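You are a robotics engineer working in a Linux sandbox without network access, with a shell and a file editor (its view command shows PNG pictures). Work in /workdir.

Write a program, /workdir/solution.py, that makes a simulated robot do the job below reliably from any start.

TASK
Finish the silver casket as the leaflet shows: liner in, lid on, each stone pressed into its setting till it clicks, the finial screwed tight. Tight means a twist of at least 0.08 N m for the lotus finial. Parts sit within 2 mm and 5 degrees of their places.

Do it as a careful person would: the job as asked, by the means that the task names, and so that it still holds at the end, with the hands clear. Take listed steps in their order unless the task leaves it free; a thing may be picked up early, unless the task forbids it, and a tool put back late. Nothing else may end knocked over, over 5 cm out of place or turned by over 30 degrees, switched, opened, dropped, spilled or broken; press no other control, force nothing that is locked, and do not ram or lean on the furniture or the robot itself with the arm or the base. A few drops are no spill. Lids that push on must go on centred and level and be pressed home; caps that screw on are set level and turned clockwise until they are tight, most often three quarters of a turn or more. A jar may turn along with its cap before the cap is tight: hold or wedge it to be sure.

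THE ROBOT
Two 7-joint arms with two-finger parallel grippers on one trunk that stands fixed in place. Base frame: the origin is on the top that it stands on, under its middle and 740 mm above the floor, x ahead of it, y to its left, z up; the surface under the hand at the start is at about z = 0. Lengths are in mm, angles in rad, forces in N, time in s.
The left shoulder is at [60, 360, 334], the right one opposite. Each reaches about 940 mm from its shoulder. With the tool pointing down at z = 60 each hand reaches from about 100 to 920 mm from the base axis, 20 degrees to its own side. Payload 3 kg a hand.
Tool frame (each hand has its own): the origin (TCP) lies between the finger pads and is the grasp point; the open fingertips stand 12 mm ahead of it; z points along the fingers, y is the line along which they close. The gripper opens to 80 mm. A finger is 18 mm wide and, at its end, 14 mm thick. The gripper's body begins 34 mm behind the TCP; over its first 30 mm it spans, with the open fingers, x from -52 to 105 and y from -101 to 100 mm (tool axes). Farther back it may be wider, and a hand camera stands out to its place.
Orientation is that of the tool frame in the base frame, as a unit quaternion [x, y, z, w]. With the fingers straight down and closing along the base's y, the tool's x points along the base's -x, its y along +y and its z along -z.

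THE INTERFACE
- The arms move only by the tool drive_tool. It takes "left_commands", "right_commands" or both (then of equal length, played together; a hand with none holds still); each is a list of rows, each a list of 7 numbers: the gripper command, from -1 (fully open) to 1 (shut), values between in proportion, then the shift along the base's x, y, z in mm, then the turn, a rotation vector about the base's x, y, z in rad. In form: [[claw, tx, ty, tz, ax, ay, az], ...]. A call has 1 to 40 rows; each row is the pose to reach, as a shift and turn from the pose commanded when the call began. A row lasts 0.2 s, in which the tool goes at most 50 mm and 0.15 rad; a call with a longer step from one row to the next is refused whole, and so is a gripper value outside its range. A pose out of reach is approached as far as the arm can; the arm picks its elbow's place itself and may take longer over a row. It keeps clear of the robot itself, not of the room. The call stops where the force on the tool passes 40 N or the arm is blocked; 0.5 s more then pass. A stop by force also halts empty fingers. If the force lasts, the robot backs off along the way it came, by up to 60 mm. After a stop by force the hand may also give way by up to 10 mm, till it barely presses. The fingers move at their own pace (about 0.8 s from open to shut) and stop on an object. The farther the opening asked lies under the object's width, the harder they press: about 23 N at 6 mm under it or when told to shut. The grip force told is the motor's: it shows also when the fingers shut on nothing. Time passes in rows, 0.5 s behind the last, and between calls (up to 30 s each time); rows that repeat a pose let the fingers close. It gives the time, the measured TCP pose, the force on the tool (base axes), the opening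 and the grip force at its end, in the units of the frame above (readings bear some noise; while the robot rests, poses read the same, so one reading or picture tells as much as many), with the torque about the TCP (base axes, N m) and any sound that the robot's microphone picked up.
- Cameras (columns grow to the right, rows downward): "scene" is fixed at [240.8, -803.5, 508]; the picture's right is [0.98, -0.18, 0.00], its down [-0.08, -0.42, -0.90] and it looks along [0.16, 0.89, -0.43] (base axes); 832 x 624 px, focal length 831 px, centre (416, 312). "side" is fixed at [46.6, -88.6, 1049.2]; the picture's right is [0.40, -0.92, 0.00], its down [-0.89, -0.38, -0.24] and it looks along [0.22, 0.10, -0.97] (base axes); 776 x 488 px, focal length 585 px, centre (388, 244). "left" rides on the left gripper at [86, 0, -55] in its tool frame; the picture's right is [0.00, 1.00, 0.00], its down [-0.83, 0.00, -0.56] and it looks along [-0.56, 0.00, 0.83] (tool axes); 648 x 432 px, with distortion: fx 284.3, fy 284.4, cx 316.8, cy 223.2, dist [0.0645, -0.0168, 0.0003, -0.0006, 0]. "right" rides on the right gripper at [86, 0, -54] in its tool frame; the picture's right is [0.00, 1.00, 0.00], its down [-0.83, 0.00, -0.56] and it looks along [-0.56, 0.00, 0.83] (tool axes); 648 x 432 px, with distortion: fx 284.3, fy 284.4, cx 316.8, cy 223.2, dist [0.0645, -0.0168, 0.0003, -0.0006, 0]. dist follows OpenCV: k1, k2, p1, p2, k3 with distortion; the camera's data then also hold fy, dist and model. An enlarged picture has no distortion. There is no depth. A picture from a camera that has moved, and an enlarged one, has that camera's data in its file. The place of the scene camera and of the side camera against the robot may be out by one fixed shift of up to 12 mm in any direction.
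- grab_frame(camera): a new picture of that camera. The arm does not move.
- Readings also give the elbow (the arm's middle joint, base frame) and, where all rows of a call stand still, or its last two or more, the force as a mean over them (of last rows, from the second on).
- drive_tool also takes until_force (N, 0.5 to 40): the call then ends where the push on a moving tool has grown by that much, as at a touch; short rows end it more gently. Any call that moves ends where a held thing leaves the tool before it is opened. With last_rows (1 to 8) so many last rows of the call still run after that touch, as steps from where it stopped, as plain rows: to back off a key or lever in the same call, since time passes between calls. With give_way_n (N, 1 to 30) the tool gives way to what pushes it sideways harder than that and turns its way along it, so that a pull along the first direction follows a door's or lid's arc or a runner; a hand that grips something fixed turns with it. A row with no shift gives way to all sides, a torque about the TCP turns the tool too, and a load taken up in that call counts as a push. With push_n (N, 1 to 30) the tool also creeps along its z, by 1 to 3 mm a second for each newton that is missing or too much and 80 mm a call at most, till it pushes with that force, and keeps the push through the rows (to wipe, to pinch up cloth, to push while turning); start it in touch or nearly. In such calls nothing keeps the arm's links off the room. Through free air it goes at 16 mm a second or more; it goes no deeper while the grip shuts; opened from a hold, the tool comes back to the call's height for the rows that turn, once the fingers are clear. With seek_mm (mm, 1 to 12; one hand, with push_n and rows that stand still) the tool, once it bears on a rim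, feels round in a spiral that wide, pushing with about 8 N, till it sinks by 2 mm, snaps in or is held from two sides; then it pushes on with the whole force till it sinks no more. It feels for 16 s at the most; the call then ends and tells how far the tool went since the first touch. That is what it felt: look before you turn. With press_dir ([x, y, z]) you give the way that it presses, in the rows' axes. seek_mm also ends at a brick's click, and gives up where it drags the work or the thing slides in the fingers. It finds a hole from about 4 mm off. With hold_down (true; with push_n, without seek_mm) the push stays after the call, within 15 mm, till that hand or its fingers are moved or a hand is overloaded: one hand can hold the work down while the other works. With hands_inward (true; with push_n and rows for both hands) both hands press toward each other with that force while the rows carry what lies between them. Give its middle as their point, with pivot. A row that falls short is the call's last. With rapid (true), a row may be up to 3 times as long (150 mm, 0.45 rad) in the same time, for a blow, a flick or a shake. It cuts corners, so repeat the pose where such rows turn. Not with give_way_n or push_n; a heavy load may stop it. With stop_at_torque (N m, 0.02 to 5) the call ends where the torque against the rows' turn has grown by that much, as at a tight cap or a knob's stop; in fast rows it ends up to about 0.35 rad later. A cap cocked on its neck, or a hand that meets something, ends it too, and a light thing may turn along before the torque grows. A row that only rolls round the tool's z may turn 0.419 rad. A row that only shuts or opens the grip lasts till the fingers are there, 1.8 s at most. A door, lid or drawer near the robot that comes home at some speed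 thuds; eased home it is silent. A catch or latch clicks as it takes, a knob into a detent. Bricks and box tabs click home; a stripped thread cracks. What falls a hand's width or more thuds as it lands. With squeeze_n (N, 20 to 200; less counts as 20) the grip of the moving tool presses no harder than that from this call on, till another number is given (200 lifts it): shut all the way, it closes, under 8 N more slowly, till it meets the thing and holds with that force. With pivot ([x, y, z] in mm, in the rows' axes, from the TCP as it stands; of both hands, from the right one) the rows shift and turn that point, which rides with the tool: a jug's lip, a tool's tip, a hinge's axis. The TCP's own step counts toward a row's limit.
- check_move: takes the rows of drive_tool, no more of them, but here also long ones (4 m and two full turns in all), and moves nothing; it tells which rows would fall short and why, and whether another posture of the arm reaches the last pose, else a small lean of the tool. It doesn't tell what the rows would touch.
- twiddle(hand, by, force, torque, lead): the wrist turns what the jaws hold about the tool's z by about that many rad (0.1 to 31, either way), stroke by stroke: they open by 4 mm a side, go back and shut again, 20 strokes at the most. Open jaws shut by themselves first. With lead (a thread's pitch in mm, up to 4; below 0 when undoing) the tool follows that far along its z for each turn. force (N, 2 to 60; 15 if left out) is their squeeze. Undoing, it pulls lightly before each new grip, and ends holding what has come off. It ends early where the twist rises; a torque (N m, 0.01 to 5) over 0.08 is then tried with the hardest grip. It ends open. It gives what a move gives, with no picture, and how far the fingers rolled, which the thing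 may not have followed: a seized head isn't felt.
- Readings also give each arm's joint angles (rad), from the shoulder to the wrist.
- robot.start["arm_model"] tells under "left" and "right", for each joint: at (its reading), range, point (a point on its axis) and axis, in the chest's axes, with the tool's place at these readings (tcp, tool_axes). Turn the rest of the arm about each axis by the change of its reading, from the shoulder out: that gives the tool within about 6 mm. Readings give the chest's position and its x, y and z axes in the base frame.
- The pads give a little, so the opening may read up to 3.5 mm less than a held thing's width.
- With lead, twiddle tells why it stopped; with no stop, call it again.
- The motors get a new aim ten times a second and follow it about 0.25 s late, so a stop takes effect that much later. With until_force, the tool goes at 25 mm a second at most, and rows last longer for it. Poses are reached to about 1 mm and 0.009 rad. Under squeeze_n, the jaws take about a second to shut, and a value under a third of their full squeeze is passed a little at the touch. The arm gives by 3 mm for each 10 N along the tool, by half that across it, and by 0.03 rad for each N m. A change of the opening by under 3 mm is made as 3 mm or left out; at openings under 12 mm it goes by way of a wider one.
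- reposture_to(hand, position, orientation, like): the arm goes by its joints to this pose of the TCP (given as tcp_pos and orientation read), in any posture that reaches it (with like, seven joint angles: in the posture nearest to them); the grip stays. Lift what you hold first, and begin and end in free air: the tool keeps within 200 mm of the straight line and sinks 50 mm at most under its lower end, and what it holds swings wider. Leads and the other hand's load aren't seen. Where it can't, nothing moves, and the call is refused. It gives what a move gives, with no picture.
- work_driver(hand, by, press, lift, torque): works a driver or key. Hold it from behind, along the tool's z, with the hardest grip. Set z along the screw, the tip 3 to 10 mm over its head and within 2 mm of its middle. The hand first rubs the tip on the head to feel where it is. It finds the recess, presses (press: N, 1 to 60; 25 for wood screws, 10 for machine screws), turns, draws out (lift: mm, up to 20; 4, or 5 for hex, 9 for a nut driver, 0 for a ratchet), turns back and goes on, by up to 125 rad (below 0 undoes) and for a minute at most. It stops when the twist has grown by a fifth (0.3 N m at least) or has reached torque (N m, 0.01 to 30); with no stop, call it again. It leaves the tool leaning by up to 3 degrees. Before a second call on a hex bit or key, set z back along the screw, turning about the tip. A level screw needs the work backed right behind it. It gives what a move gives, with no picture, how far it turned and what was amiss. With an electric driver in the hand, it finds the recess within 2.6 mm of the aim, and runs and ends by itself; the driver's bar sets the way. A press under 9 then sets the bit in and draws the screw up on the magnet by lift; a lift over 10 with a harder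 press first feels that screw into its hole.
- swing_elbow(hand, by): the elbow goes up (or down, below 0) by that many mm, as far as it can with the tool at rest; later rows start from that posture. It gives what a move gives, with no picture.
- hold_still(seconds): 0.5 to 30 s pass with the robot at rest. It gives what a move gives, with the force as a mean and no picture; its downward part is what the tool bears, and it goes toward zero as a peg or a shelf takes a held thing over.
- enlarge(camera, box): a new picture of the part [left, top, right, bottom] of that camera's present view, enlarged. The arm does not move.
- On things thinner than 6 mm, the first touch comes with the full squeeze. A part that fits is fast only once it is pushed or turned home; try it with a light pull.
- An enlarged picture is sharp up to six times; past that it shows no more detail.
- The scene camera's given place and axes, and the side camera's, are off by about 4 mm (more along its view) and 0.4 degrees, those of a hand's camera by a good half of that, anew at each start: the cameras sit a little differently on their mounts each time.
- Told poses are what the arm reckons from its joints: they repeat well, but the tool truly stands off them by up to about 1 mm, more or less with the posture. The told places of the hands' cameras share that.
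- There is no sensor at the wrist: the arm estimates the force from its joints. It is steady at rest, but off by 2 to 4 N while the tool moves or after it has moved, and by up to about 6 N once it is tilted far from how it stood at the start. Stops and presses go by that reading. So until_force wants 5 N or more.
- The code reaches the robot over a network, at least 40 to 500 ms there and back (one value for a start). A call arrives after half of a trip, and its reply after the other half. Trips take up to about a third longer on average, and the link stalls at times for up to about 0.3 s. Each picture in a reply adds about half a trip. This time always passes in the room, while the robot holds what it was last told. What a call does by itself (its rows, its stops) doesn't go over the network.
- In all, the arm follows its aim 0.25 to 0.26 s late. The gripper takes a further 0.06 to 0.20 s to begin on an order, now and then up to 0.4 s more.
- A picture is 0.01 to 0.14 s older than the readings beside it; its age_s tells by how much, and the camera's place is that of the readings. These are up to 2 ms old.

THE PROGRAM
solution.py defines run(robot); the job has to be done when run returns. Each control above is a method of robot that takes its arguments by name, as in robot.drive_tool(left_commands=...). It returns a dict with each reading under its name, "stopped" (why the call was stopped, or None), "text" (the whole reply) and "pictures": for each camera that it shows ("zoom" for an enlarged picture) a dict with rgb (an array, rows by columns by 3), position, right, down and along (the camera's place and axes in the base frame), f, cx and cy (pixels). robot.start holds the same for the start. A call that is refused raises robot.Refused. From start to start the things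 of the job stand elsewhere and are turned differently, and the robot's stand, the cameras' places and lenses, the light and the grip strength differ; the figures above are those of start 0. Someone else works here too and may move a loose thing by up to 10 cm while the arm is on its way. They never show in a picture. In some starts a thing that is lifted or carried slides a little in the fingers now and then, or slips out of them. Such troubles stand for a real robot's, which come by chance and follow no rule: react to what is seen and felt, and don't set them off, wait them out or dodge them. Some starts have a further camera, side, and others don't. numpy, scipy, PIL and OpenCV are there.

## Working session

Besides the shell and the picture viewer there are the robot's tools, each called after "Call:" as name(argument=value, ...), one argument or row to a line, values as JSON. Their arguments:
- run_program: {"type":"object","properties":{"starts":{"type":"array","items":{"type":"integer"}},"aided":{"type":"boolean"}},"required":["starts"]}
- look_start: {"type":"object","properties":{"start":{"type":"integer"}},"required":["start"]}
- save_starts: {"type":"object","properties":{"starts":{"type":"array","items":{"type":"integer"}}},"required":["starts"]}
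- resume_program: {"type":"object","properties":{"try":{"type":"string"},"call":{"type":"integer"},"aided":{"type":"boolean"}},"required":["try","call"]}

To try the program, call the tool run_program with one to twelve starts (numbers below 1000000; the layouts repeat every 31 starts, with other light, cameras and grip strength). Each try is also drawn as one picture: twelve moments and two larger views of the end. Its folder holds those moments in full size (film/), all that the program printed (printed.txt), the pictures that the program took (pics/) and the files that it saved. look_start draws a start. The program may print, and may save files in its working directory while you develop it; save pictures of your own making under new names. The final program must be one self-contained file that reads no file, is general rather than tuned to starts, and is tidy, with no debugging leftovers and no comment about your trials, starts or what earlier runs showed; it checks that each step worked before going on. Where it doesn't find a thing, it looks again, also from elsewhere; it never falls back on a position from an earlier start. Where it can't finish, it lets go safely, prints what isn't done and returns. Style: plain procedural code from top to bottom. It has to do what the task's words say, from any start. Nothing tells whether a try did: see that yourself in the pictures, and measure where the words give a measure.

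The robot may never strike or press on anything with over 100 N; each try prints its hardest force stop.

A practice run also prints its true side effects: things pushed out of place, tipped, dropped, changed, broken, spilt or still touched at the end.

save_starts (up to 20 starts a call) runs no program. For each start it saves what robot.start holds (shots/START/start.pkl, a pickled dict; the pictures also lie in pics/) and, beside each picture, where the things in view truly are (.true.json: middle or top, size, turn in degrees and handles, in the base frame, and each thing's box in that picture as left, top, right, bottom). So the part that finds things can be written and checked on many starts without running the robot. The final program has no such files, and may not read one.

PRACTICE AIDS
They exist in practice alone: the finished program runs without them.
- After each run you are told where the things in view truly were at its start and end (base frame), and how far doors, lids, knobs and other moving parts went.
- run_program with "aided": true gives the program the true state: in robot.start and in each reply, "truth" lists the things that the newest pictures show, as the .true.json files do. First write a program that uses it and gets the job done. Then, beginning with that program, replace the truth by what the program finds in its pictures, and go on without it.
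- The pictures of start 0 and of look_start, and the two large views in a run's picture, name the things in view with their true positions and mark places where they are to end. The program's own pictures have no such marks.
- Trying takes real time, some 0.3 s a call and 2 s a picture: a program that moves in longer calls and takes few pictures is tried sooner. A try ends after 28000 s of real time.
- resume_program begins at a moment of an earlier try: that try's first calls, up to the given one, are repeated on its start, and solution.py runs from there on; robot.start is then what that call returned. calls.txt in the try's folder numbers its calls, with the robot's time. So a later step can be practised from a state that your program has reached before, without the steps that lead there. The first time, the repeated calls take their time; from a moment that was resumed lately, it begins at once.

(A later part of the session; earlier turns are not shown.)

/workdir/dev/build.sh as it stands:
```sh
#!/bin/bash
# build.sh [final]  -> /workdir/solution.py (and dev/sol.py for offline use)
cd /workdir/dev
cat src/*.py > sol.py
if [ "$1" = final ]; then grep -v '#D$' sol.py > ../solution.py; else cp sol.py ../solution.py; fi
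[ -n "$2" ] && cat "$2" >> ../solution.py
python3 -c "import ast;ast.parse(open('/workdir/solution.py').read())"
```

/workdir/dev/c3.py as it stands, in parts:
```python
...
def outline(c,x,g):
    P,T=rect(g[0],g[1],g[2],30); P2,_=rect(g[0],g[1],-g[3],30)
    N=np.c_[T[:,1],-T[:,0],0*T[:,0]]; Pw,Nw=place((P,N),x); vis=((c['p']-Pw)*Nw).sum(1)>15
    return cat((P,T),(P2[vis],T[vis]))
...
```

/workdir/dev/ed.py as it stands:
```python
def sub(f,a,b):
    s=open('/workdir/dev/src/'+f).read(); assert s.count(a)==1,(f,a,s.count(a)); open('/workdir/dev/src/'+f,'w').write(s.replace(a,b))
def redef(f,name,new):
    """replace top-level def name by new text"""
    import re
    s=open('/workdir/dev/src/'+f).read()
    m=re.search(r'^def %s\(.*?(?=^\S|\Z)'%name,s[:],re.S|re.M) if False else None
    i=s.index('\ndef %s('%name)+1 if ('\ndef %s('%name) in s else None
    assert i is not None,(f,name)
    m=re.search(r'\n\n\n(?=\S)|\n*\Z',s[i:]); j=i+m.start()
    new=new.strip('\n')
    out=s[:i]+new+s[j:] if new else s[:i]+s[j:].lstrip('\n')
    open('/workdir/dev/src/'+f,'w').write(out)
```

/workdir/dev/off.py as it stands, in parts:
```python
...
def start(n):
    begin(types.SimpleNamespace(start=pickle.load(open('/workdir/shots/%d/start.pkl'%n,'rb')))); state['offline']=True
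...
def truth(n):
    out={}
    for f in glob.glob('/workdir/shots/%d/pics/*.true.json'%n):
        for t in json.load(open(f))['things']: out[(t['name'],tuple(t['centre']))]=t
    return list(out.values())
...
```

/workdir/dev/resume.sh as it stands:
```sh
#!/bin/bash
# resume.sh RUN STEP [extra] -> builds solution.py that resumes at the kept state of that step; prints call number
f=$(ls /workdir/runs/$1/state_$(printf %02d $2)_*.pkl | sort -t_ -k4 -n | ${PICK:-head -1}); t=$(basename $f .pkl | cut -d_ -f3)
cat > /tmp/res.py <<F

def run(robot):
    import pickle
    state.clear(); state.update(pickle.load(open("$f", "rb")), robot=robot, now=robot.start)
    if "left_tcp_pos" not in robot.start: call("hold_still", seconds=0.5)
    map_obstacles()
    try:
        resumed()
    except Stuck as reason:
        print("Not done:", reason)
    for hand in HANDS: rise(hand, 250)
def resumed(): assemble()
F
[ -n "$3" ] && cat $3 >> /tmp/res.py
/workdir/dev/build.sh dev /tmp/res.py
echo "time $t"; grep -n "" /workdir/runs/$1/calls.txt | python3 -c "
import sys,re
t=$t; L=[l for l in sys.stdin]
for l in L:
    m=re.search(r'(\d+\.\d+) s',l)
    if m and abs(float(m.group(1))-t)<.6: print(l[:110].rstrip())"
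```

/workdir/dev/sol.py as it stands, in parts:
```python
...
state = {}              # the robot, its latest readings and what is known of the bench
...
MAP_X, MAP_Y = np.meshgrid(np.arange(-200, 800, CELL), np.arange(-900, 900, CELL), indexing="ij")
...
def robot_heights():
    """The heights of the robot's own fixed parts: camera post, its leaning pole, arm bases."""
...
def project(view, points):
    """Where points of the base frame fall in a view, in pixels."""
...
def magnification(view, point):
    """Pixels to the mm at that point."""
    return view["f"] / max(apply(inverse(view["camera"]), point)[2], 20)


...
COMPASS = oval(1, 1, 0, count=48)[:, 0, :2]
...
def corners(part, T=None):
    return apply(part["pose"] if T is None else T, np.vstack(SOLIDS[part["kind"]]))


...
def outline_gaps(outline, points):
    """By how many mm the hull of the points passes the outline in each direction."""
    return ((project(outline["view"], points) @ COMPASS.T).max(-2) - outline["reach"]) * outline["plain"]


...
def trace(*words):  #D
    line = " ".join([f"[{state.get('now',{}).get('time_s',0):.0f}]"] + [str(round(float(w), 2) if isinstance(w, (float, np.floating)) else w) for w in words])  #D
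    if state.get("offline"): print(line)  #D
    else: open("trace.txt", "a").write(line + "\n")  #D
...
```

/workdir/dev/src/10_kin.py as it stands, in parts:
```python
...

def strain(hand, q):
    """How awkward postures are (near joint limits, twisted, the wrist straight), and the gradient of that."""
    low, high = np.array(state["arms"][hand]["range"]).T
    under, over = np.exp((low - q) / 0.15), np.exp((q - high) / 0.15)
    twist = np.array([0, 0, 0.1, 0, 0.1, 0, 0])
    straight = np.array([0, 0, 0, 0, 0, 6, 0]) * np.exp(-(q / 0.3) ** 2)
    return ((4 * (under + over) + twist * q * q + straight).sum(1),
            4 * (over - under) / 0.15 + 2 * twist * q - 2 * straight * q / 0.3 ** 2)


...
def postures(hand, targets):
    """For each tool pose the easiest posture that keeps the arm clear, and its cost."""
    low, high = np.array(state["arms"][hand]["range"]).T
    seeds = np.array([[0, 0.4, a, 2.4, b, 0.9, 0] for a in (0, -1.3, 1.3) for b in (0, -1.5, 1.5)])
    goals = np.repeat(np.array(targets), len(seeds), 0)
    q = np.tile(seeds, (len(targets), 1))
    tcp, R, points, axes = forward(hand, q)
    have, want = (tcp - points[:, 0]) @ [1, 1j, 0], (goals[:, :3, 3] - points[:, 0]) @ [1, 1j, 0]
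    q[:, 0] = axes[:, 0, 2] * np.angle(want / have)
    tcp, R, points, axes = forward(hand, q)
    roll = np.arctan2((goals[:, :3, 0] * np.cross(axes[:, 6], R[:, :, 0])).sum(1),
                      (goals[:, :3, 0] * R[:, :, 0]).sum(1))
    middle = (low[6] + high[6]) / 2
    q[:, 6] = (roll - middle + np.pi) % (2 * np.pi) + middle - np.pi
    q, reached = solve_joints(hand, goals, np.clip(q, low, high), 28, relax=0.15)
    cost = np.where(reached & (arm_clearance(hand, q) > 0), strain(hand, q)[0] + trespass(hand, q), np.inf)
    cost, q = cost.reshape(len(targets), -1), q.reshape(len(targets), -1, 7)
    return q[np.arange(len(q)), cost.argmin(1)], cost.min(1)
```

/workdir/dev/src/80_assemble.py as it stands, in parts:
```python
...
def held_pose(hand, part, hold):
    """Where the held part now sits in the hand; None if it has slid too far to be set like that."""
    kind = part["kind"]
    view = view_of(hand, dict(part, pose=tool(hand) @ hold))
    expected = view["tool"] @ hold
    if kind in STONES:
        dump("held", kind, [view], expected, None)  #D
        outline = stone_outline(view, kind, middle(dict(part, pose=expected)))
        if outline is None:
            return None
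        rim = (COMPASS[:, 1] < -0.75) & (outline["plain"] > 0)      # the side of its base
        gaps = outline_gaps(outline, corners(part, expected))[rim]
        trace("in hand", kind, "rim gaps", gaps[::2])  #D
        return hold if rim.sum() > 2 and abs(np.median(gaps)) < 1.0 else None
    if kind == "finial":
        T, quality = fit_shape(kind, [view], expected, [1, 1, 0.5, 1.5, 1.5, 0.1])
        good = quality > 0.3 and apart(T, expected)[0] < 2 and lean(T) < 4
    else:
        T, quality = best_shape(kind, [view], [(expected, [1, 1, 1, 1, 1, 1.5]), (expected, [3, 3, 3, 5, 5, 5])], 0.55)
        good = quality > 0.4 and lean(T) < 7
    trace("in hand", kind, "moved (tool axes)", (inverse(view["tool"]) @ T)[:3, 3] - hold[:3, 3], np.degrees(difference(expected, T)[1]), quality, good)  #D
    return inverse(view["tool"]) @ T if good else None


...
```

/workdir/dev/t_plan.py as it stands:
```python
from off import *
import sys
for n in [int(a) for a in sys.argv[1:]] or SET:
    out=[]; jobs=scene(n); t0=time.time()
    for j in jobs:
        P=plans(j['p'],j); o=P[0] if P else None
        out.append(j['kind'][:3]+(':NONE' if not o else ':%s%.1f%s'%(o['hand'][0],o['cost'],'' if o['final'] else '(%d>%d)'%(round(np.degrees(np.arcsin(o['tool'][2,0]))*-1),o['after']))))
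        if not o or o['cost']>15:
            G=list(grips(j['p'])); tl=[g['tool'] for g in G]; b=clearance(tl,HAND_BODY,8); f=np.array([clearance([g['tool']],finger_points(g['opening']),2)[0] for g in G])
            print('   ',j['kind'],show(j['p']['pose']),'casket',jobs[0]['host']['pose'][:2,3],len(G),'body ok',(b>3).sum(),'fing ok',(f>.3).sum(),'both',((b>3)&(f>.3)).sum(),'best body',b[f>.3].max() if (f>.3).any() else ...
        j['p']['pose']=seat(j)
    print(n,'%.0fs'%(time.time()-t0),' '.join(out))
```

```bash
cd /workdir && cat > dev/tr.sh <<'E'
#!/bin/bash
# tr.sh RUN from to [width]
awk -F'[][]' -v a=$2 -v b=$3 '$2>=a && $2<=b' /workdir/runs/$1/trace.txt | grep -v "${SKIP:-  press\|survey\|truth err}" | sed 's/  */ /g; s/\[ /[/g; s/ \]/]/g' | sed -E "s/(plans [a-z]+ \[\([^)]*\)).*/\1/" | cut -c1-${4:-150}
E
chmod +x dev/tr.sh; dev/tr.sh 020_start3 0 640
```

```text
[1] swivel left drive_tool [435.2 352.3 430.1] [0.02 -0.59 -0. 2.38 -0. 1.34 0.02]
[1] swivel right drive_tool [588. -134.9 270.5] [0.33 0.14 0.07 2.05 -0.01 0.95 0.41]
[10] calibrated [0.85, 0.88] [86.43 1.13 -52.66] [84.89 -0.07 -54.7]
[14] calibrated [0.8, 0.82] [83.98 1.3 -56.23] [86.12 0.94 -54.06]
[56] plans liner [('r', 3.0, True, 0, 0)
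[81] swivel right drive_tool [301.6 330. 111.3] [0.74 0.98 0.7 1.37 -0.66 1.03 0.45]
[83] shape liner [270.97 267.47 1.18 154.01 0.24] [0.5, 0.51, 0.51]
[83] plans liner [('r', 2.3, True, 0, 0)
[99] gripped liner width 6.1 off [-0.25 0.04 0.12]
[105] swivel right reposture_to [214.4 110.2 150.] [-0.07 0.6 1.3 2.35 -0.84 0.81 -1.31]
[109] shape casket [212.84 110.98 1.23 90.02 0.8] [0.76]
[109] shape liner [212.72 111.26 105.52 -89.27 0.53] [0.5, 0.6]
[109] in hand liner moved (tool axes) [0.12 0.16 0.22] [-0.37 0.28 0.44] 0.6 True
[126] box down liner [0.16 0.21 -0.87] [0. -0.5 2.2]
[128] plans lid [('l', 6.6, False, 10, 10)
[133] swivel right drive_tool [213. 111.4 360.5] [-0.5 0.6 1.95 2.16 -0.58 1.28 -1.43]
[141] swivel right reposture_to [429.8 -249.4 429.7] [0.28 -0.55 0.01 2.36 0.01 1.33 0.29]
[152] swivel left reposture_to [313.2 414.4 150.2] [1.97 0.89 -1.92 2.96 0.97 1.1 -0.64]
[157] shape lid [311.53 412.84 0.77 82.71 0.59] [0.72]
[157] plans lid [('l', 7.0, False, 10, -10)
[164] swivel left reposture_to [400.2 149.7 400.5] [0.55 -0.5 0. 2.39 -0. 1.25 0.]
[164] travel failed left [313.14 413.18 28.04] [-1.82 0.71 1.16 2.86 -1.41 0.73 -2.18]
[164] plans lid [('l', 6.2, False, 10, -10)
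[168] swivel left reposture_to [313. 412.4 149.5] [0.74 -0.85 -1.18 2.97 -0.95 1.07 -2.66]
[172] shape lid [313.46 413.04 0.03 82.77 0.27] [0.86]
[172] plans lid [('l', 6.2, False, 10, -10)
[181] swivel left drive_tool [315. 413. 33.] [0.31 0.16 -0.4 3. 0.26 0.18 -3.49]
[188] gripped lid width 15.4 off [0.22 0.05 -0.3]
[194] swing refused left [309.63 283.4 360.] [-1.89 1.15 2.45 2.65 -0.53 1.69 -2.54] it found no way there; nothing moved
[212] put down [308.95 283.22 0.21 62.45 0.55] tilt -10
[212] plans lid [('r', 1.4, True, 0, 0)
[222] swing refused right [308.78 283.28 150.] [1.19 0.64 0.01 1.63 -0.01 0.88 -2.19] it found no way there; nothing moved
[236] shape lid [305.37 285.78 1.09 62.58 0.13] [0.51, 0.53, 0.53]
[236] plans lid [('r', 0.9, True, 0, 0)
[249] gripped lid width 15.4 off [-0.58 0.58 0.21]
[254] swivel right reposture_to [213.3 111.6 149.9] [-0.03 0.54 1.26 2.36 -0.76 0.77 -2.09]
[258] shape casket [211.57 111.26 0.93 89.93 0.2] [0.66]
[258] shape lid [212.96 114.08 117.27 89.84 1.02] [0.57]
[258] in hand lid moved (tool axes) [1.27 -0.01 0.23] [0.09 0.29 -0.17] 0.57 True
[271] box down lid [1.21 -0.32 0.83] [2.8 -4.6 5.6]
[278] shape lid [211.46 111.93 47.05 89.86 0.28] [0.53, 0.52, 0.53]
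[278] plans turquoise [('r', 4.8, False, 10, 10)
[283] swivel right drive_tool [210.9 109.6 270.2] [-0.45 0.48 1.77 2.31 -0.57 1.01 -2.2]
[289] swivel right reposture_to [314.4 76.2 270.] [1.52 -0.01 -0.52 2.23 0.17 1.02 0.9]
[289] posture differs [1.52 -0.01 -0.52 2.23 0.17 1.02 0.9] [2.21 -0.01 -1.21 2.23 0.16 1.02 0.91]
[295] stone turquoise [307.68 73.6 0.84 93.87 0.09] floor 0 [(0, 0.15), (5, 0.12), (123, 0.35), (150, 0.26)]
[295] plans turquoise [('r', 5.2, False, 10, 10)
[308] gripped turquoise width 14.1 off [0.51 0.36 0.49]
[314] swivel right reposture_to [364.5 -23.5 150.1] [2. 0.28 -1.17 2.42 0.47 0.83 0.12]
[321] put down [361.81 -23.28 0.16 109.7 0.4] tilt 10
[321] plans turquoise [('r', 1.0, True, 0, 0)
[331] swivel right reposture_to [361.9 -23.4 270.3] [-0.99 0.66 1.9 2.42 -0.71 1.09 -0.54]
[333] swivel right drive_tool [361.8 -23. 59.3] [-0.34 0.67 1.03 2.44 -1.11 0.63 -0.31]
[338] stone turquoise [364.89 -22.95 0.91 108.67 0.04] floor 0 [(0, 0.1), (5, 0.09), (121, 0.31), (179, 0.18)]
[338] plans turquoise [('r', 1.0, True, 0, 0)
[351] gripped turquoise width 20.5 off [0.61 0.05 -0.21]
[360] shape lid [213.15 112.03 46.86 89.83 0.18] [0.47, 0.51, 0.5]
[360] in hand turquoise rim gaps [-0.44 -0.47 -0.5 -0.53 -0.45 -0.39]
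[372] stone down turquoise [-0.51 0.03 1.83] [-0.1 0.1 0.9]
[395] !! drive_tool snap 
[395] pressed True [0.19 -0.02 0.31] [-0.3 -0.7 14.4]
[396] plans turquoise [('l', 4.8, True, 0, 0)
[399] swivel right drive_tool [213.2 142. 269.4] [-0.24 0.36 1.58 2.21 -0.44 0.98 0.03]
[405] swivel right reposture_to [169.8 -760.3 430.4] [-1.24 -0.46 -0.05 2.28 -0.02 1.32 0.02]
[412] swivel left reposture_to [252. -210.3 149.9] [0.41 0.61 0.89 1.99 -0.64 0.85 -1.48]
[417] stone turquoise [251.65 -211.8 0.93 -156.54 0.06] floor 0 [(0, 0.15), (7, 0.13), (119, 0.3), (175, 0.21)]
[417] plans turquoise [('l', 4.9, True, 0, 0)
[421] stone turquoise [251.14 -211.3 0. -156.08 0.01] floor 0 [(0, 0.07), (52, 0.19), (129, 0.2), (131, 0.18)]
[421] plans turquoise [('l', 5.2, True, 0, 0)
[430] gripped turquoise width 20.5 off [-0.04 -0.1 0.1]
[432] swing refused left [213. 81.08 150.] [-0.98 0.88 1.79 2.88 -1.16 0.96 -2.87] it found no way there; nothing moved
[440] swivel left drive_tool [212.4 80.8 149.7] [-1.05 0.7 1.89 2.9 -1.02 0.81 -2.94]
[442] shape lid [213.06 108.08 46.59 89.86 0.24] [0.81]
[442] in hand turquoise rim gaps [1.09 1.23 1.27 1.22 1.15 1.]
[447] swivel left drive_tool [212.9 81.5 359.8] [-1.21 1.02 2.45 2.64 -0.58 1.42 -3.1]
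[447] swing refused left [400. 150. 170.] [-0.76 -0.61 1.41 2.66 0.89 0.82 -0.63] it found no way there; nothing moved
[450] swing refused left [430. 249.4 429.] [0.29 -0.55 -0. 2.36 -0. 1.33 0.29] it found no way there; nothing moved
[450] travel failed left [362.09 -23.97 14.82] [1.95 0.85 -0.91 2.28 1.24 0.68 0.43]
[452] swivel left reposture_to [361.8 -24. 150.1] [-0.46 0.61 1.33 2.38 -0.87 0.81 -2.68]
[458] swivel left drive_tool [361.8 -23.7 14.9] [-0.11 0.82 0.88 2.28 -1.21 0.65 -2.48]
[460] put down [361.87 -23.77 0.1 120.22 0.21] tilt 0
[460] plans turquoise [('l', 1.8, True, 0, 0)
[472] stone turquoise [362.13 -23.59 -0.13 -58.81 0.06] floor 0 [(0, 0.12), (3, 0.11), (115, 0.35), (177, 0.25)]
[472] plans turquoise [('l', 1.8, True, 0, 0)
[486] gripped turquoise width 20.5 off [-0.12 -0.42 0.24]
[489] swing refused left [212.96 77.49 150.] [-0.96 0.87 1.79 2.87 -1.15 0.96 -2.86] it found no way there; nothing moved
[489] swing refused left [400. 150. 170.] [-0.76 -0.61 1.41 2.66 0.89 0.82 -0.63] it found no way there; nothing moved
[496] swivel left drive_tool [400. 149.7 169.9] [-1.31 0.53 1.76 2.67 -0.81 0.76 0.57]
[496] swing refused left [212.96 77.49 150.] [-0.96 0.87 1.79 2.87 -1.15 0.96 -2.86] it found no way there; nothing moved
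[496] travel failed left [212.96 77.49 73.15] [-0.66 0.75 1.38 2.82 -1.42 0.75 -2.7]
[496] swing refused left [212.97 76.89 150.] [-0.97 0.87 1.78 2.87 -1.16 0.95 0.29] it found no way there; nothing moved
[496] swing refused left [400. 150. 170.] [-0.76 -0.61 1.41 2.66 0.89 0.82 -0.63] it found no way there; nothing moved
[504] swing refused left [212.97 76.89 150.] [-0.97 0.87 1.78 2.87 -1.16 0.95 0.29] it found no way there; nothing moved
[504] travel failed left [212.97 76.89 73.15] [-0.67 0.76 1.37 2.82 -1.43 0.74 0.44]
[504] swing refused left [212.97 76.89 200.] [0.08 -0.95 1.14 2.86 1. 1.08 -1.21] it found no way there; nothing moved
[517] shape lid [213.2 109.75 46.56 89.91 0.21] [0.75]
[517] in hand turquoise rim gaps [0.48 0.51 0.48 0.46 0.44 0.37]
[520] swivel left drive_tool [213.8 78. 77.4] [-0.44 0.16 1.31 2.91 -0.72 0.25 -0.]
[527] stone down turquoise [-0.21 -0.15 1.66] [1.5 -1.1 -0.5]
[530] swivel left drive_tool [213.1 78.1 96.4] [-0.9 0.2 1.78 2.93 -0.67 0.32 -0.03]
[544] !! drive_tool snap 
[544] pressed True [1.08 -0.64 -0.01] [-2.9 8.2 21.8]
[546] plans amethyst [('r', 9.1, False, 30, 30)
[551] swivel left reposture_to [169.6 759.8 430.2] [-1.27 -0.46 -0.03 2.28 -0.01 1.32 0.01]
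[562] stone amethyst [59.22 117.36 1.96 86.09 0.09] floor 0 [(0, 0.21), (30, 0.24), (135, 0.22), (149, 0.22)]
[562] plans amethyst [('r', 4.3, True, 0, 0)
[572] swivel right reposture_to [59. 117.1 360.3] [-0.25 0.64 2.02 2.22 -0.6 1.29 -2.61]
[575] swivel right drive_tool [59. 117.8 61.6] [0.47 0.67 0.98 2.37 -1.05 0.63 -2.36]
[577] stone amethyst [60.18 117.48 0.39 -3.83 0.03] floor 0 [(0, 0.14), (48, 0.1), (103, 0.12), (153, 0.15)]
[577] plans amethyst [('r', 3.3, True, 0, 0)
[587] gripped amethyst width 11.8 off [0.32 0.02 -0.29]
[597] shape lid [213.68 111.46 46.71 90.04 0.32] [0.58, 0.56, 0.56]
[597] in hand amethyst rim gaps [0.55]
[600] swivel right drive_tool [182.3 110. 200.1] [-0.21 0.52 1.53 2.39 -0.72 0.87 -1.31]
[603] swivel right drive_tool [183. 110.8 360.2] [-0.48 0.61 1.99 2.19 -0.59 1.28 -1.36]
[603] swing refused right [400. -150. 170.] [-0.76 -0.61 1.41 2.65 0.89 0.82 -0.63] it found no way there; nothing moved
[612] travel failed right [359.93 -21.99 14.55] [1.99 0.85 -0.96 2.38 1.34 0.69 -0.04]
[612] swing refused right [400. -150. 170.] [-0.76 -0.61 1.41 2.65 0.89 0.82 -0.63] it found no way there; nothing moved
[618] swivel right drive_tool [400.3 -149.6 169.9] [-0.56 -0.33 1.2 2.69 0.53 0.64 -0.38]
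[623] swivel right reposture_to [359.7 -21.7 150.3] [2.36 0.58 -1.45 2.5 0.88 0.78 -0.12]
[625] swivel right drive_tool [360.2 -22. 39.1] [1.97 0.71 -0.96 2.42 1.19 0.62 -0.31]
[631] put down [360.35 -22.47 0.19 109.76 0.2] tilt 0
[631] plans amethyst [('r', 0.7, True, 0, 0)
[632] swivel right drive_tool [359.7 -22.7 149.2] [2.35 0.55 -1.44 2.5 0.86 0.76 -0.1]
[634] swivel right drive_tool [359.9 -22.4 269.9] [2.68 0.65 -1.91 2.43 0.7 1.08 -0.03]
[640] swivel right reposture_to [399.9 -150. 400.3] [0.55 -0.5 0. 2.39 -0. 1.25 0.]
```

```bash
cd /workdir/dev && python3 - <<'E'
from ed import *
redef('10_kin.py','strain','''
def strain(hand, q):
    """How awkward postures are (near joint limits, twisted), and the gradient of that."""
    low, high = np.array(state["arms"][hand]["range"]).T
    under, over = np.exp((low - q) / 0.15), np.exp((q - high) / 0.15)
    twist = np.array([0, 0, 0.6, 0, 0.3, 0, 0])
    return (4 * (under + over) + twist * q * q).sum(1), 4 * (over - under) / 0.15 + 2 * twist * q
''')
sub('10_kin.py','[0, 0.4, a, 2.4, b, 0.9, 0] for a in (0, -1.3, 1.3)','[0, 0.1, a, 2.4, b, 0.9, 0] for a in (0, -1, 1)')
sub('80_assemble.py','''        rim = (COMPASS[:, 1] < -0.75) & (outline["plain"] > 0)      # the side of its base
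        gaps = outline_gaps(outline, corners(part, expected))[rim]
        trace("in hand", kind, "rim gaps", gaps[::2])  #D
        return hold if rim.sum() > 2 and abs(np.median(gaps)) < 1.0 else None
''','''        rim = -outline["reach"][COMPASS[:, 1].argmin()]             # the picture shows its base uppermost
        slid = (rim - project(view, corners(part, expected))[:, 1].min()) / magnification(view, expected[:3, 3])
        trace("in hand", kind, "slid", slid)  #D
        return hold if abs(slid) < 1.6 else None
''')
E
./build.sh; python3 t_plan.py 1 3 19 12; ./resume.sh 020_start3 4
```

```text
1 4s lin:r5.4(-20>20) lid:r3.4 tur:r0.7 tur:r4.9 ame:l5.0(-10>10) ame:r7.0(-40>40) gar:l5.1 gar:r1.5 gar:r7.0(-47>47) gar:r5.9(-10>10) fin:l12.4(0>0)
    garnet [ 80. 220.   0. 176.   0.] casket [212. 108.] 288 body ok 24 fing ok 288 both 24 best body 49.8
3 5s lin:r1.9 lid:l6.5(10>-10) tur:r4.7(-10>10) tur:l6.2(0>0) ame:r3.0 ame:r0.5 gar:l8.3(0>0) gar:r6.0(-40>40) gar:NONE gar:r0.6 fin:l6.7(-40>-33)
19 5s lin:r2.9 lid:l6.9(-47>47) tur:r0.5 tur:r8.0(-40>40) ame:r0.5 ame:r0.5 gar:l5.0(0>0) gar:r6.3(-10>10) gar:r1.2 gar:l0.8 fin:l12.4(0>0)
    finial [160.14 212.    10.3   30.    90.  ] casket [262. 262.] 735 body ok 51 fing ok 291 both 6 best body 12.511582643147023
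12 5s lin:l6.1(-20>20) lid:l8.2(-10>10) tur:r4.2 tur:r4.3(0>0) ame:l4.4(0>0) ame:l6.6(-47>47) gar:r7.5(0>0) gar:r2.3 gar:r1.6 gar:r6.5(-20>20) fin:NONE
time 545.80
394:394 545.8 s drive_tool
```

Call:
resume_program(
  try="020_start3",
  call=394,
  aided=true,
)

```text
start 3: the program ran to its end; ended at 1414 s after 844 calls; force stops 1, the hardest at 48 N; side effects: none; picture: runs/021_start3/film.png
truly, at the start (base frame, mm): velvet liner middle [270.0, 268.0, 14.0], turned -26.0 degrees; casket lid middle [311.0, 413.0, 16.0], turned 83.0 degrees; oval turquoise middle [250.0, -210.0, 6.0], turned -156.0 degrees; oval turquoise middle [309.0, 73.0, 6.0], turned -86.0 degrees; square amethyst middle [352.0, 89.0, 5.0], turned 28.0 degrees; square amethyst middle [60.0, 117.0, 5.0], turned -94.0 degrees; round garnet middle [384.0, 22.0, 5.0], turned 119.0 degrees; round garnet middle [214.0, -202.0, 5.0], turned 44.0 degrees; round garnet middle [80.0, 220.0, 5.0], turned 176.0 degrees; round garnet middle [14.0, -153.0, 5.0], turned -42.0 degrees; lotus finial middle [359.0, -98.0, 11.0], turned 168.0 degrees; leaflet middle [547.0, 113.0, 133.0], turned -81.0 degrees; leaflet middle [514.0, -460.0, 133.0], turned -90.0 degrees; teal-stone link middle [303.0, -292.0, 25.0], turned -90.0 degrees; sorting board middle [233.0, -75.0, 4.0], turned -90.0 degrees
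truly, at the end (base frame, mm): velvet liner middle [213.0, 111.0, 30.0], turned 90.0 degrees; casket lid middle [213.0, 110.0, 62.0], turned 90.0 degrees; oval turquoise middle [214.0, 79.0, 62.0], turned 88.0 degrees; oval turquoise middle [213.0, 141.0, 62.0], turned -89.0 degrees; square amethyst middle [241.0, 111.0, 61.0], turned 0.0 degrees; square amethyst middle [185.0, 110.0, 61.0], turned 1.0 degrees; round garnet middle [184.0, 156.0, 61.0], turned 64.0 degrees; round garnet middle [242.0, 157.0, 61.0], turned -58.0 degrees; round garnet middle [80.0, 220.0, 5.0], turned 176.0 degrees; round garnet middle [14.0, -153.0, 5.0], turned -42.0 degrees; lotus finial middle [359.0, -98.0, 11.0], turned 168.0 degrees; leaflet middle [550.0, 112.0, 133.0], turned -81.0 degrees; silver casket middle [213.0, 110.0, 32.0], turned -90.0 degrees
Not done: the garnet would not go in its place
```

```bash
cd /workdir; SKIP="  press\|truth err" dev/tr.sh 021_start3 0 2000 130 | head -120
```

```text
[545] plans amethyst [('r', 9.2, False, 30, 30)
[550] swivel left reposture_to [169.9 760.2 429.9] [-1.26 -0.46 -0.03 2.28 -0.01 1.32 0.01]
[562] stone amethyst [59.24 117.39 1.75 86.03 0.07] floor 0 [(0, 0.2), (28, 0.24), (145, 0.24), (147, 0.24)]
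[562] plans amethyst [('r', 4.0, True, 0, 0)
[563] swing refused right [59.24 117.39 150.] [1.37 0.11 0.2 2.48 -0.04 0.56 -3.04] it found no way there; nothing moved
[565] swing refused right [59.24 117.39 150.] [1.37 0.11 0.2 2.48 -0.04 0.56 -3.04] it found no way there; nothing moved
[565] travel failed right [59.24 117.39 16.44] [1.44 0.48 0.1 2.42 -0.19 0.24 -2.93]
[565] plans amethyst [('r', 8.1, False, 10, -10)
[572] swivel right drive_tool [59.2 119.6 61.] [0.92 0.48 0.61 2.31 -0.45 0.66 -2.76]
[574] stone amethyst [59.06 116.64 0.22 -3.97 0.03] floor 0 [(0, 0.2), (36, 0.15), (90, 0.15), (179, 0.17)]
[574] plans amethyst [('r', 8.1, False, 10, -10)
[584] gripped amethyst width 12.2 off [0.1 0.25 -0.09]
[589] swivel right reposture_to [362.1 -21.7 149.9] [0.68 0.11 0.14 2.44 0.1 0.75 -2.74]
[597] put down [359.93 -21.73 0.22 -69.51 0.5] tilt -10
[597] plans amethyst [('r', 0.4, True, 0, 0)
[609] stone amethyst [361.17 -21.18 0.49 -69.73 0.06] floor 0 [(0, 0.12), (7, 0.1), (119, 0.23), (179, 0.17)]
[609] plans amethyst [('r', 0.4, True, 0, 0)
[619] gripped amethyst width 11.8 off [0.04 -0.22 0.02]
[630] shape lid [212.51 111.36 46.51 90.27 0.16] [0.53, 0.54, 0.53]
[630] in hand amethyst slid -0.06
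[641] stone down amethyst [-0.07 -0.04 2.62] [-1. -2.4 5.5]
[668] !! drive_tool snap 
[668] pressed True [-0.23 -0.05 -0.06] [-0.4 -3. 14.9]
[670] plans amethyst [('r', 0.5, True, 0, 0)
[679] stone amethyst [350.62 90.44 0.65 27.65 0.03] floor 0 [(0, 0.15), (4, 0.14), (123, 0.28), (178, 0.18)]
[679] plans amethyst [('r', 1.5, True, 0, 0)
[685] stone amethyst [350.59 90.07 0.67 27.67 0.06] floor 0 [(0, 0.19), (8, 0.14), (116, 0.25), (178, 0.21)]
[685] plans amethyst [('r', 0.5, True, 0, 0)
[695] gripped amethyst width 11.8 off [0. -0.07 0.14]
[704] shape lid [211.47 112.19 46.55 89.76 0.1] [0.68]
[704] in hand amethyst slid 0.06
[714] stone down amethyst [0.21 -0.38 1.35] [-1.7 -3.6 3.7]
[739] !! drive_tool snap 
[739] pressed True [-0.08 -0.48 -0.22] [-2.3 -2.8 14.6]
[741] plans garnet []
[741] plans garnet [('r', 1.4, True, 0, 0)
[749] stone garnet [384.45 23.68 -0.08 -105.44 0.01] floor 0 [(0, 0.09), (55, 0.14), (125, 0.14), (165, 0.09)]
[749] plans garnet [('r', 1.4, True, 0, 0)
[759] gripped garnet width 10.6 off [0.25 0.12 -0.22]
[769] shape lid [212.26 110.27 46.83 90.15 0.5] [0.64, 0.63, 0.65]
[769] in hand garnet slid -0.77
[780] stone down garnet [-0.42 0.44 2.83] [0.6 0.2 3.3]
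[805] !! drive_tool snap 
[805] pressed True [0.31 0.44 -0.49] [-0.1 -0.9 13.1]
[807] plans garnet [('r', 8.9, False, 10, -10)
[810] travel failed right [15.95 -152.52 14.58] [0.62 0.47 0.57 2.85 -2.38 0.11 0.66]
[810] plans garnet [('l', 8.9, False, 0, 0)
[814] swing refused left [14. -152. 150.] [1.37 0.2 0.28 2.35 -0.1 0.6 -0.63] it found no way there; nothing moved
[818] swing refused left [14. -152. 150.] [1.37 0.2 0.28 2.35 -0.1 0.6 -0.63] it found no way there; nothing moved
[818] travel failed left [14. -152. 14.7] [1.42 0.55 0.19 2.29 -0.32 0.32 -0.46]
[818] plans garnet [('l', 8.2, False, 0, 0)
[818] swing refused left [14. -152. 150.] [1.37 0.2 0.28 2.35 -0.1 0.6 -2.2] it found no way there; nothing moved
[820] swing refused left [14. -152. 150.] [1.37 0.2 0.28 2.35 -0.1 0.6 -2.2] it found no way there; nothing moved
[820] travel failed left [14. -152. 14.7] [1.42 0.55 0.19 2.29 -0.32 0.32 -2.03]
[820] plans garnet [('l', 7.3, False, 0, 0)
[820] swing refused left [14. -152. 150.] [1.33 0.21 0.32 2.35 -0.11 0.6 -2.97] it found no way there; nothing moved
[821] swing refused left [14. -152. 150.] [1.33 0.21 0.32 2.35 -0.11 0.6 -2.97] it found no way there; nothing moved
[821] travel failed left [14. -152. 13.3] [1.4 0.56 0.21 2.29 -0.35 0.32 -2.8]
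[821] plans garnet [('l', 7.6, False, 10, 10)
[821] swing refused left [14. -149.99 150.] [1.2 0.17 0.44 2.47 -0.24 0.35 -2.87] it found no way there; nothing moved
[822] swing refused left [14. -149.99 150.] [1.2 0.17 0.44 2.47 -0.24 0.35 -2.87] it found no way there; nothing moved
[822] travel failed left [14. -149.99 14.58] [1.46 0.55 0.09 2.36 -0.66 0.07 -2.52]
[822] plans garnet [('l', 8.2, False, 10, 10)
[829] stone garnet [13.49 -153.23 -0.03 48.71 0.01] floor 0 [(0, 0.08), (51, 0.15), (131, 0.14), (168, 0.08)]
[829] plans garnet [('l', 8.7, False, 10, 10)
[830] swing refused left [12.48 -151.49 150.] [1.41 0.17 0.25 2.44 -0.35 0.42 -2.23] it found no way there; nothing moved
[833] swing refused left [12.48 -151.49 150.] [1.41 0.17 0.25 2.44 -0.35 0.42 -2.23] it found no way there; nothing moved
[833] travel failed left [12.48 -151.49 14.55] [1.57 0.54 0.02 2.33 -0.72 0.15 -1.9]
[833] plans garnet [('l', 7.9, False, 10, 10)
[833] swing refused left [14.49 -151.49 150.] [0.66 0.29 0.94 2.45 -0.38 0.39 -3.34] it found no way there; nothing moved
[834] swing refused left [14.49 -151.49 150.] [0.66 0.29 0.94 2.45 -0.38 0.39 -3.34] it found no way there; nothing moved
[834] travel failed left [14.49 -151.49 14.55] [1.19 0.59 0.32 2.34 -0.7 0.12 -3.09]
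[834] plans garnet [('l', 9.0, False, 10, -10)
[834] swing refused left [12.06 -154.66 150.] [1.1 0.3 0.6 2.22 -0.38 0.84 -3.54] it found no way there; nothing moved
[835] swing refused left [12.06 -154.66 150.] [1.1 0.3 0.6 2.22 -0.38 0.84 -3.54] it found no way there; nothing moved
[835] travel failed left [12.06 -154.66 14.55] [1.35 0.6 0.3 2.17 -0.53 0.59 -3.42]
[835] plans garnet [('r', 10.0, False, 10, 10)
[843] travel failed right [14.01 -155.18 14.55] [0.89 0.34 0.56 2.88 -2.65 0.22 -0.92]
[843] plans garnet [('r', 10.8, False, 10, 10)
[844] travel failed right [14.01 -155.18 14.55] [1.17 0.31 0.38 2.86 -2.79 0.18 -0.66]
[844] plans garnet [('l', 17.0, False, 0, 0)
[849] swing refused left [13.49 -153.23 150.] [1.37 0.21 0.28 2.35 -0.1 0.6 -0.62] it found no way there; nothing moved
[852] swing refused left [13.49 -153.23 150.] [1.37 0.21 0.28 2.35 -0.1 0.6 -0.62] it found no way there; nothing moved
[852] travel failed left [13.49 -153.23 14.67] [1.42 0.55 0.19 2.29 -0.32 0.33 -0.46]
[852] plans garnet [('r', 6.7, False, 40, 40)
[867] stone garnet [214.47 -200.87 1.86 -2.37 0.04] floor 0 [(0, 0.18), (27, 0.27), (89, 0.3), (179, 0.17)]
[867] plans garnet [('r', 6.0, False, 40, 40)
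[876] gripped garnet width 10.6 off [-0.31 0.01 0.05]
[890] put down [355.85 -41.93 1.98 -17.81 0.58] tilt 40
[890] plans garnet [('r', 0.4, True, 0, 0)
[900] stone garnet [355.42 -41.24 0.85 27.81 0.07] floor 0 [(0, 0.13), (9, 0.09), (83, 0.27), (176, 0.13)]
[900] plans garnet [('r', 0.4, True, 0, 0)
[909] gripped garnet width 10.6 off [-0.02 0.34 -0.34]
[919] shape lid [213.32 111.41 46.69 90.22 0.19] [0.61, 0.63, 0.6]
[919] in hand garnet slid -0.9
[928] stone down garnet [-0.01 0.26 1.74] [0.2 0.5 0.9]
[952] !! drive_tool snap 
[952] pressed True [0.34 -0.15 -0.11] [-0.9 -1.3 12.]
[1000] survey [('cas', 0.59, 212, 111), ('lin', 2.0, 213, 111), ('lid', 2.0, 213, 111), ('tur', 2.0, 213, 143), ('ame', 2.0, 184, 
[1000] plans garnet []
[1000] plans garnet [('l', 8.2, False, 10, 10)
[1017] stone garnet [13.65 -153.52 -0.02 47.92 0.02] floor 0 [(0, 0.09), (51, 0.15), (130, 0.15), (169, 0.08)]
[1017] plans garnet [('l', 14.6, True, 0, 0)
[1019] swing refused left [13.65 -153.52 150.] [1.37 0.21 0.28 2.34 -0.1 0.6 -2.19] it found no way there; nothing moved
[1021] swing refused left [13.65 -153.52 150.] [1.37 0.21 0.28 2.34 -0.1 0.6 -2.19] it found no way there; nothing moved
[1021] travel failed left [13.65 -153.52 14.68] [1.42 0.55 0.19 2.29 -0.32 0.33 -2.04]
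[1021] plans garnet [('l', 13.6, True, 0, 0)
[1021] swing refused left [13.65 -153.52 150.] [1.34 0.21 0.32 2.34 -0.11 0.6 -2.97] it found no way there; nothing moved
[1022] swing refused left [13.65 -153.52 150.] [1.34 0.21 0.32 2.34 -0.11 0.6 -2.97] it found no way there; nothing moved
[1022] travel failed left [13.65 -153.52 14.68] [1.4 0.56 0.21 2.28 -0.34 0.33 -2.8]
[1022] plans garnet [('l', 15.7, False, 10, 10)
[1022] swing refused left [12.65 -151.78 150.] [1.41 0.17 0.25 2.44 -0.35 0.42 -2.23] it found no way there; nothing moved
[1024] swing refused left [12.65 -151.78 150.] [1.41 0.17 0.25 2.44 -0.35 0.42 -2.23] it found no way there; nothing moved
[1024] travel failed left [12.65 -151.78 14.56] [1.57 0.54 0.02 2.33 -0.72 0.15 -1.9]
[1024] plans garnet [('l', 15.7, False, 10, 10)
[1024] swing refused left [13.65 -151.51 150.] [1.2 0.18 0.43 2.47 -0.24 0.35 -2.87] it found no way there; nothing moved
[1025] swing refused left [13.65 -151.51 150.] [1.2 0.18 0.43 2.47 -0.24 0.35 -2.87] it found no way there; nothing moved
[1025] travel failed left [13.65 -151.51 14.56] [1.46 0.55 0.1 2.36 -0.65 0.07 -2.53]
[1025] plans garnet [('l', 15.9, False, 10, 10)
[1025] swing refused left [14.66 -151.78 150.] [0.66 0.29 0.94 2.45 -0.38 0.39 -3.34] it found no way there; nothing moved
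```

```bash
cd /workdir/dev && python3 - <<'E'
from off import *
import matplotlib; matplotlib.use('Agg')
E
python3 - <<'E'
import sys; sys.path.insert(0,'/workdir/dev')
from off import *
im=np.full((700,1500,3),255,np.uint8); P=lambda x,y:(int(1000*0+750-y*1.0+150),int(560-x*1.0))
start(0); H=robot_heights()
for i,j in np.argwhere(H>30)[::3]: cv2.circle(im,P(MAP_X[i,j],MAP_Y[i,j]),1,(200,200,200),-1)
for s in (1,-1):
    for r in (150,200,290): cv2.circle(im,P(60,360*s),r,(220,200,160),1)
col={'turq':(180,180,0),'amet':(200,0,150),'garn':(0,0,220),'fini':(0,140,0),'lid':(0,0,0),'line':(200,80,0)}
miss=0
for n in range(31):
    T=[t for t in truth(n) if t['name'].split()[-1][:4] in col]; miss+=11-len(T)
    for t in T:
        k=t['name'].split()[-1][:4]; x,y=t['centre'][:2]
        cv2.circle(im,P(x,y),7 if k in('lid','line') else 3,col[k],1 if k in('lid','line') else -1)
        if min(np.hypot(x-60,abs(y)-360)-60,np.hypot(x,y))<150: cv2.putText(im,str(n),(P(x,y)[0]+4,P(x,y)[1]-3),0,.38,col[k],1,cv2.LINE_AA)
print('missing',miss); cv2.imwrite('/workdir/v/m.png',im[40:640,100:1400])
E
```

```text
missing 3Traceback (most recent call last):
  File "<stdin>", line 2, in <module>
ModuleNotFoundError: No module named 'matplotlib'
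```

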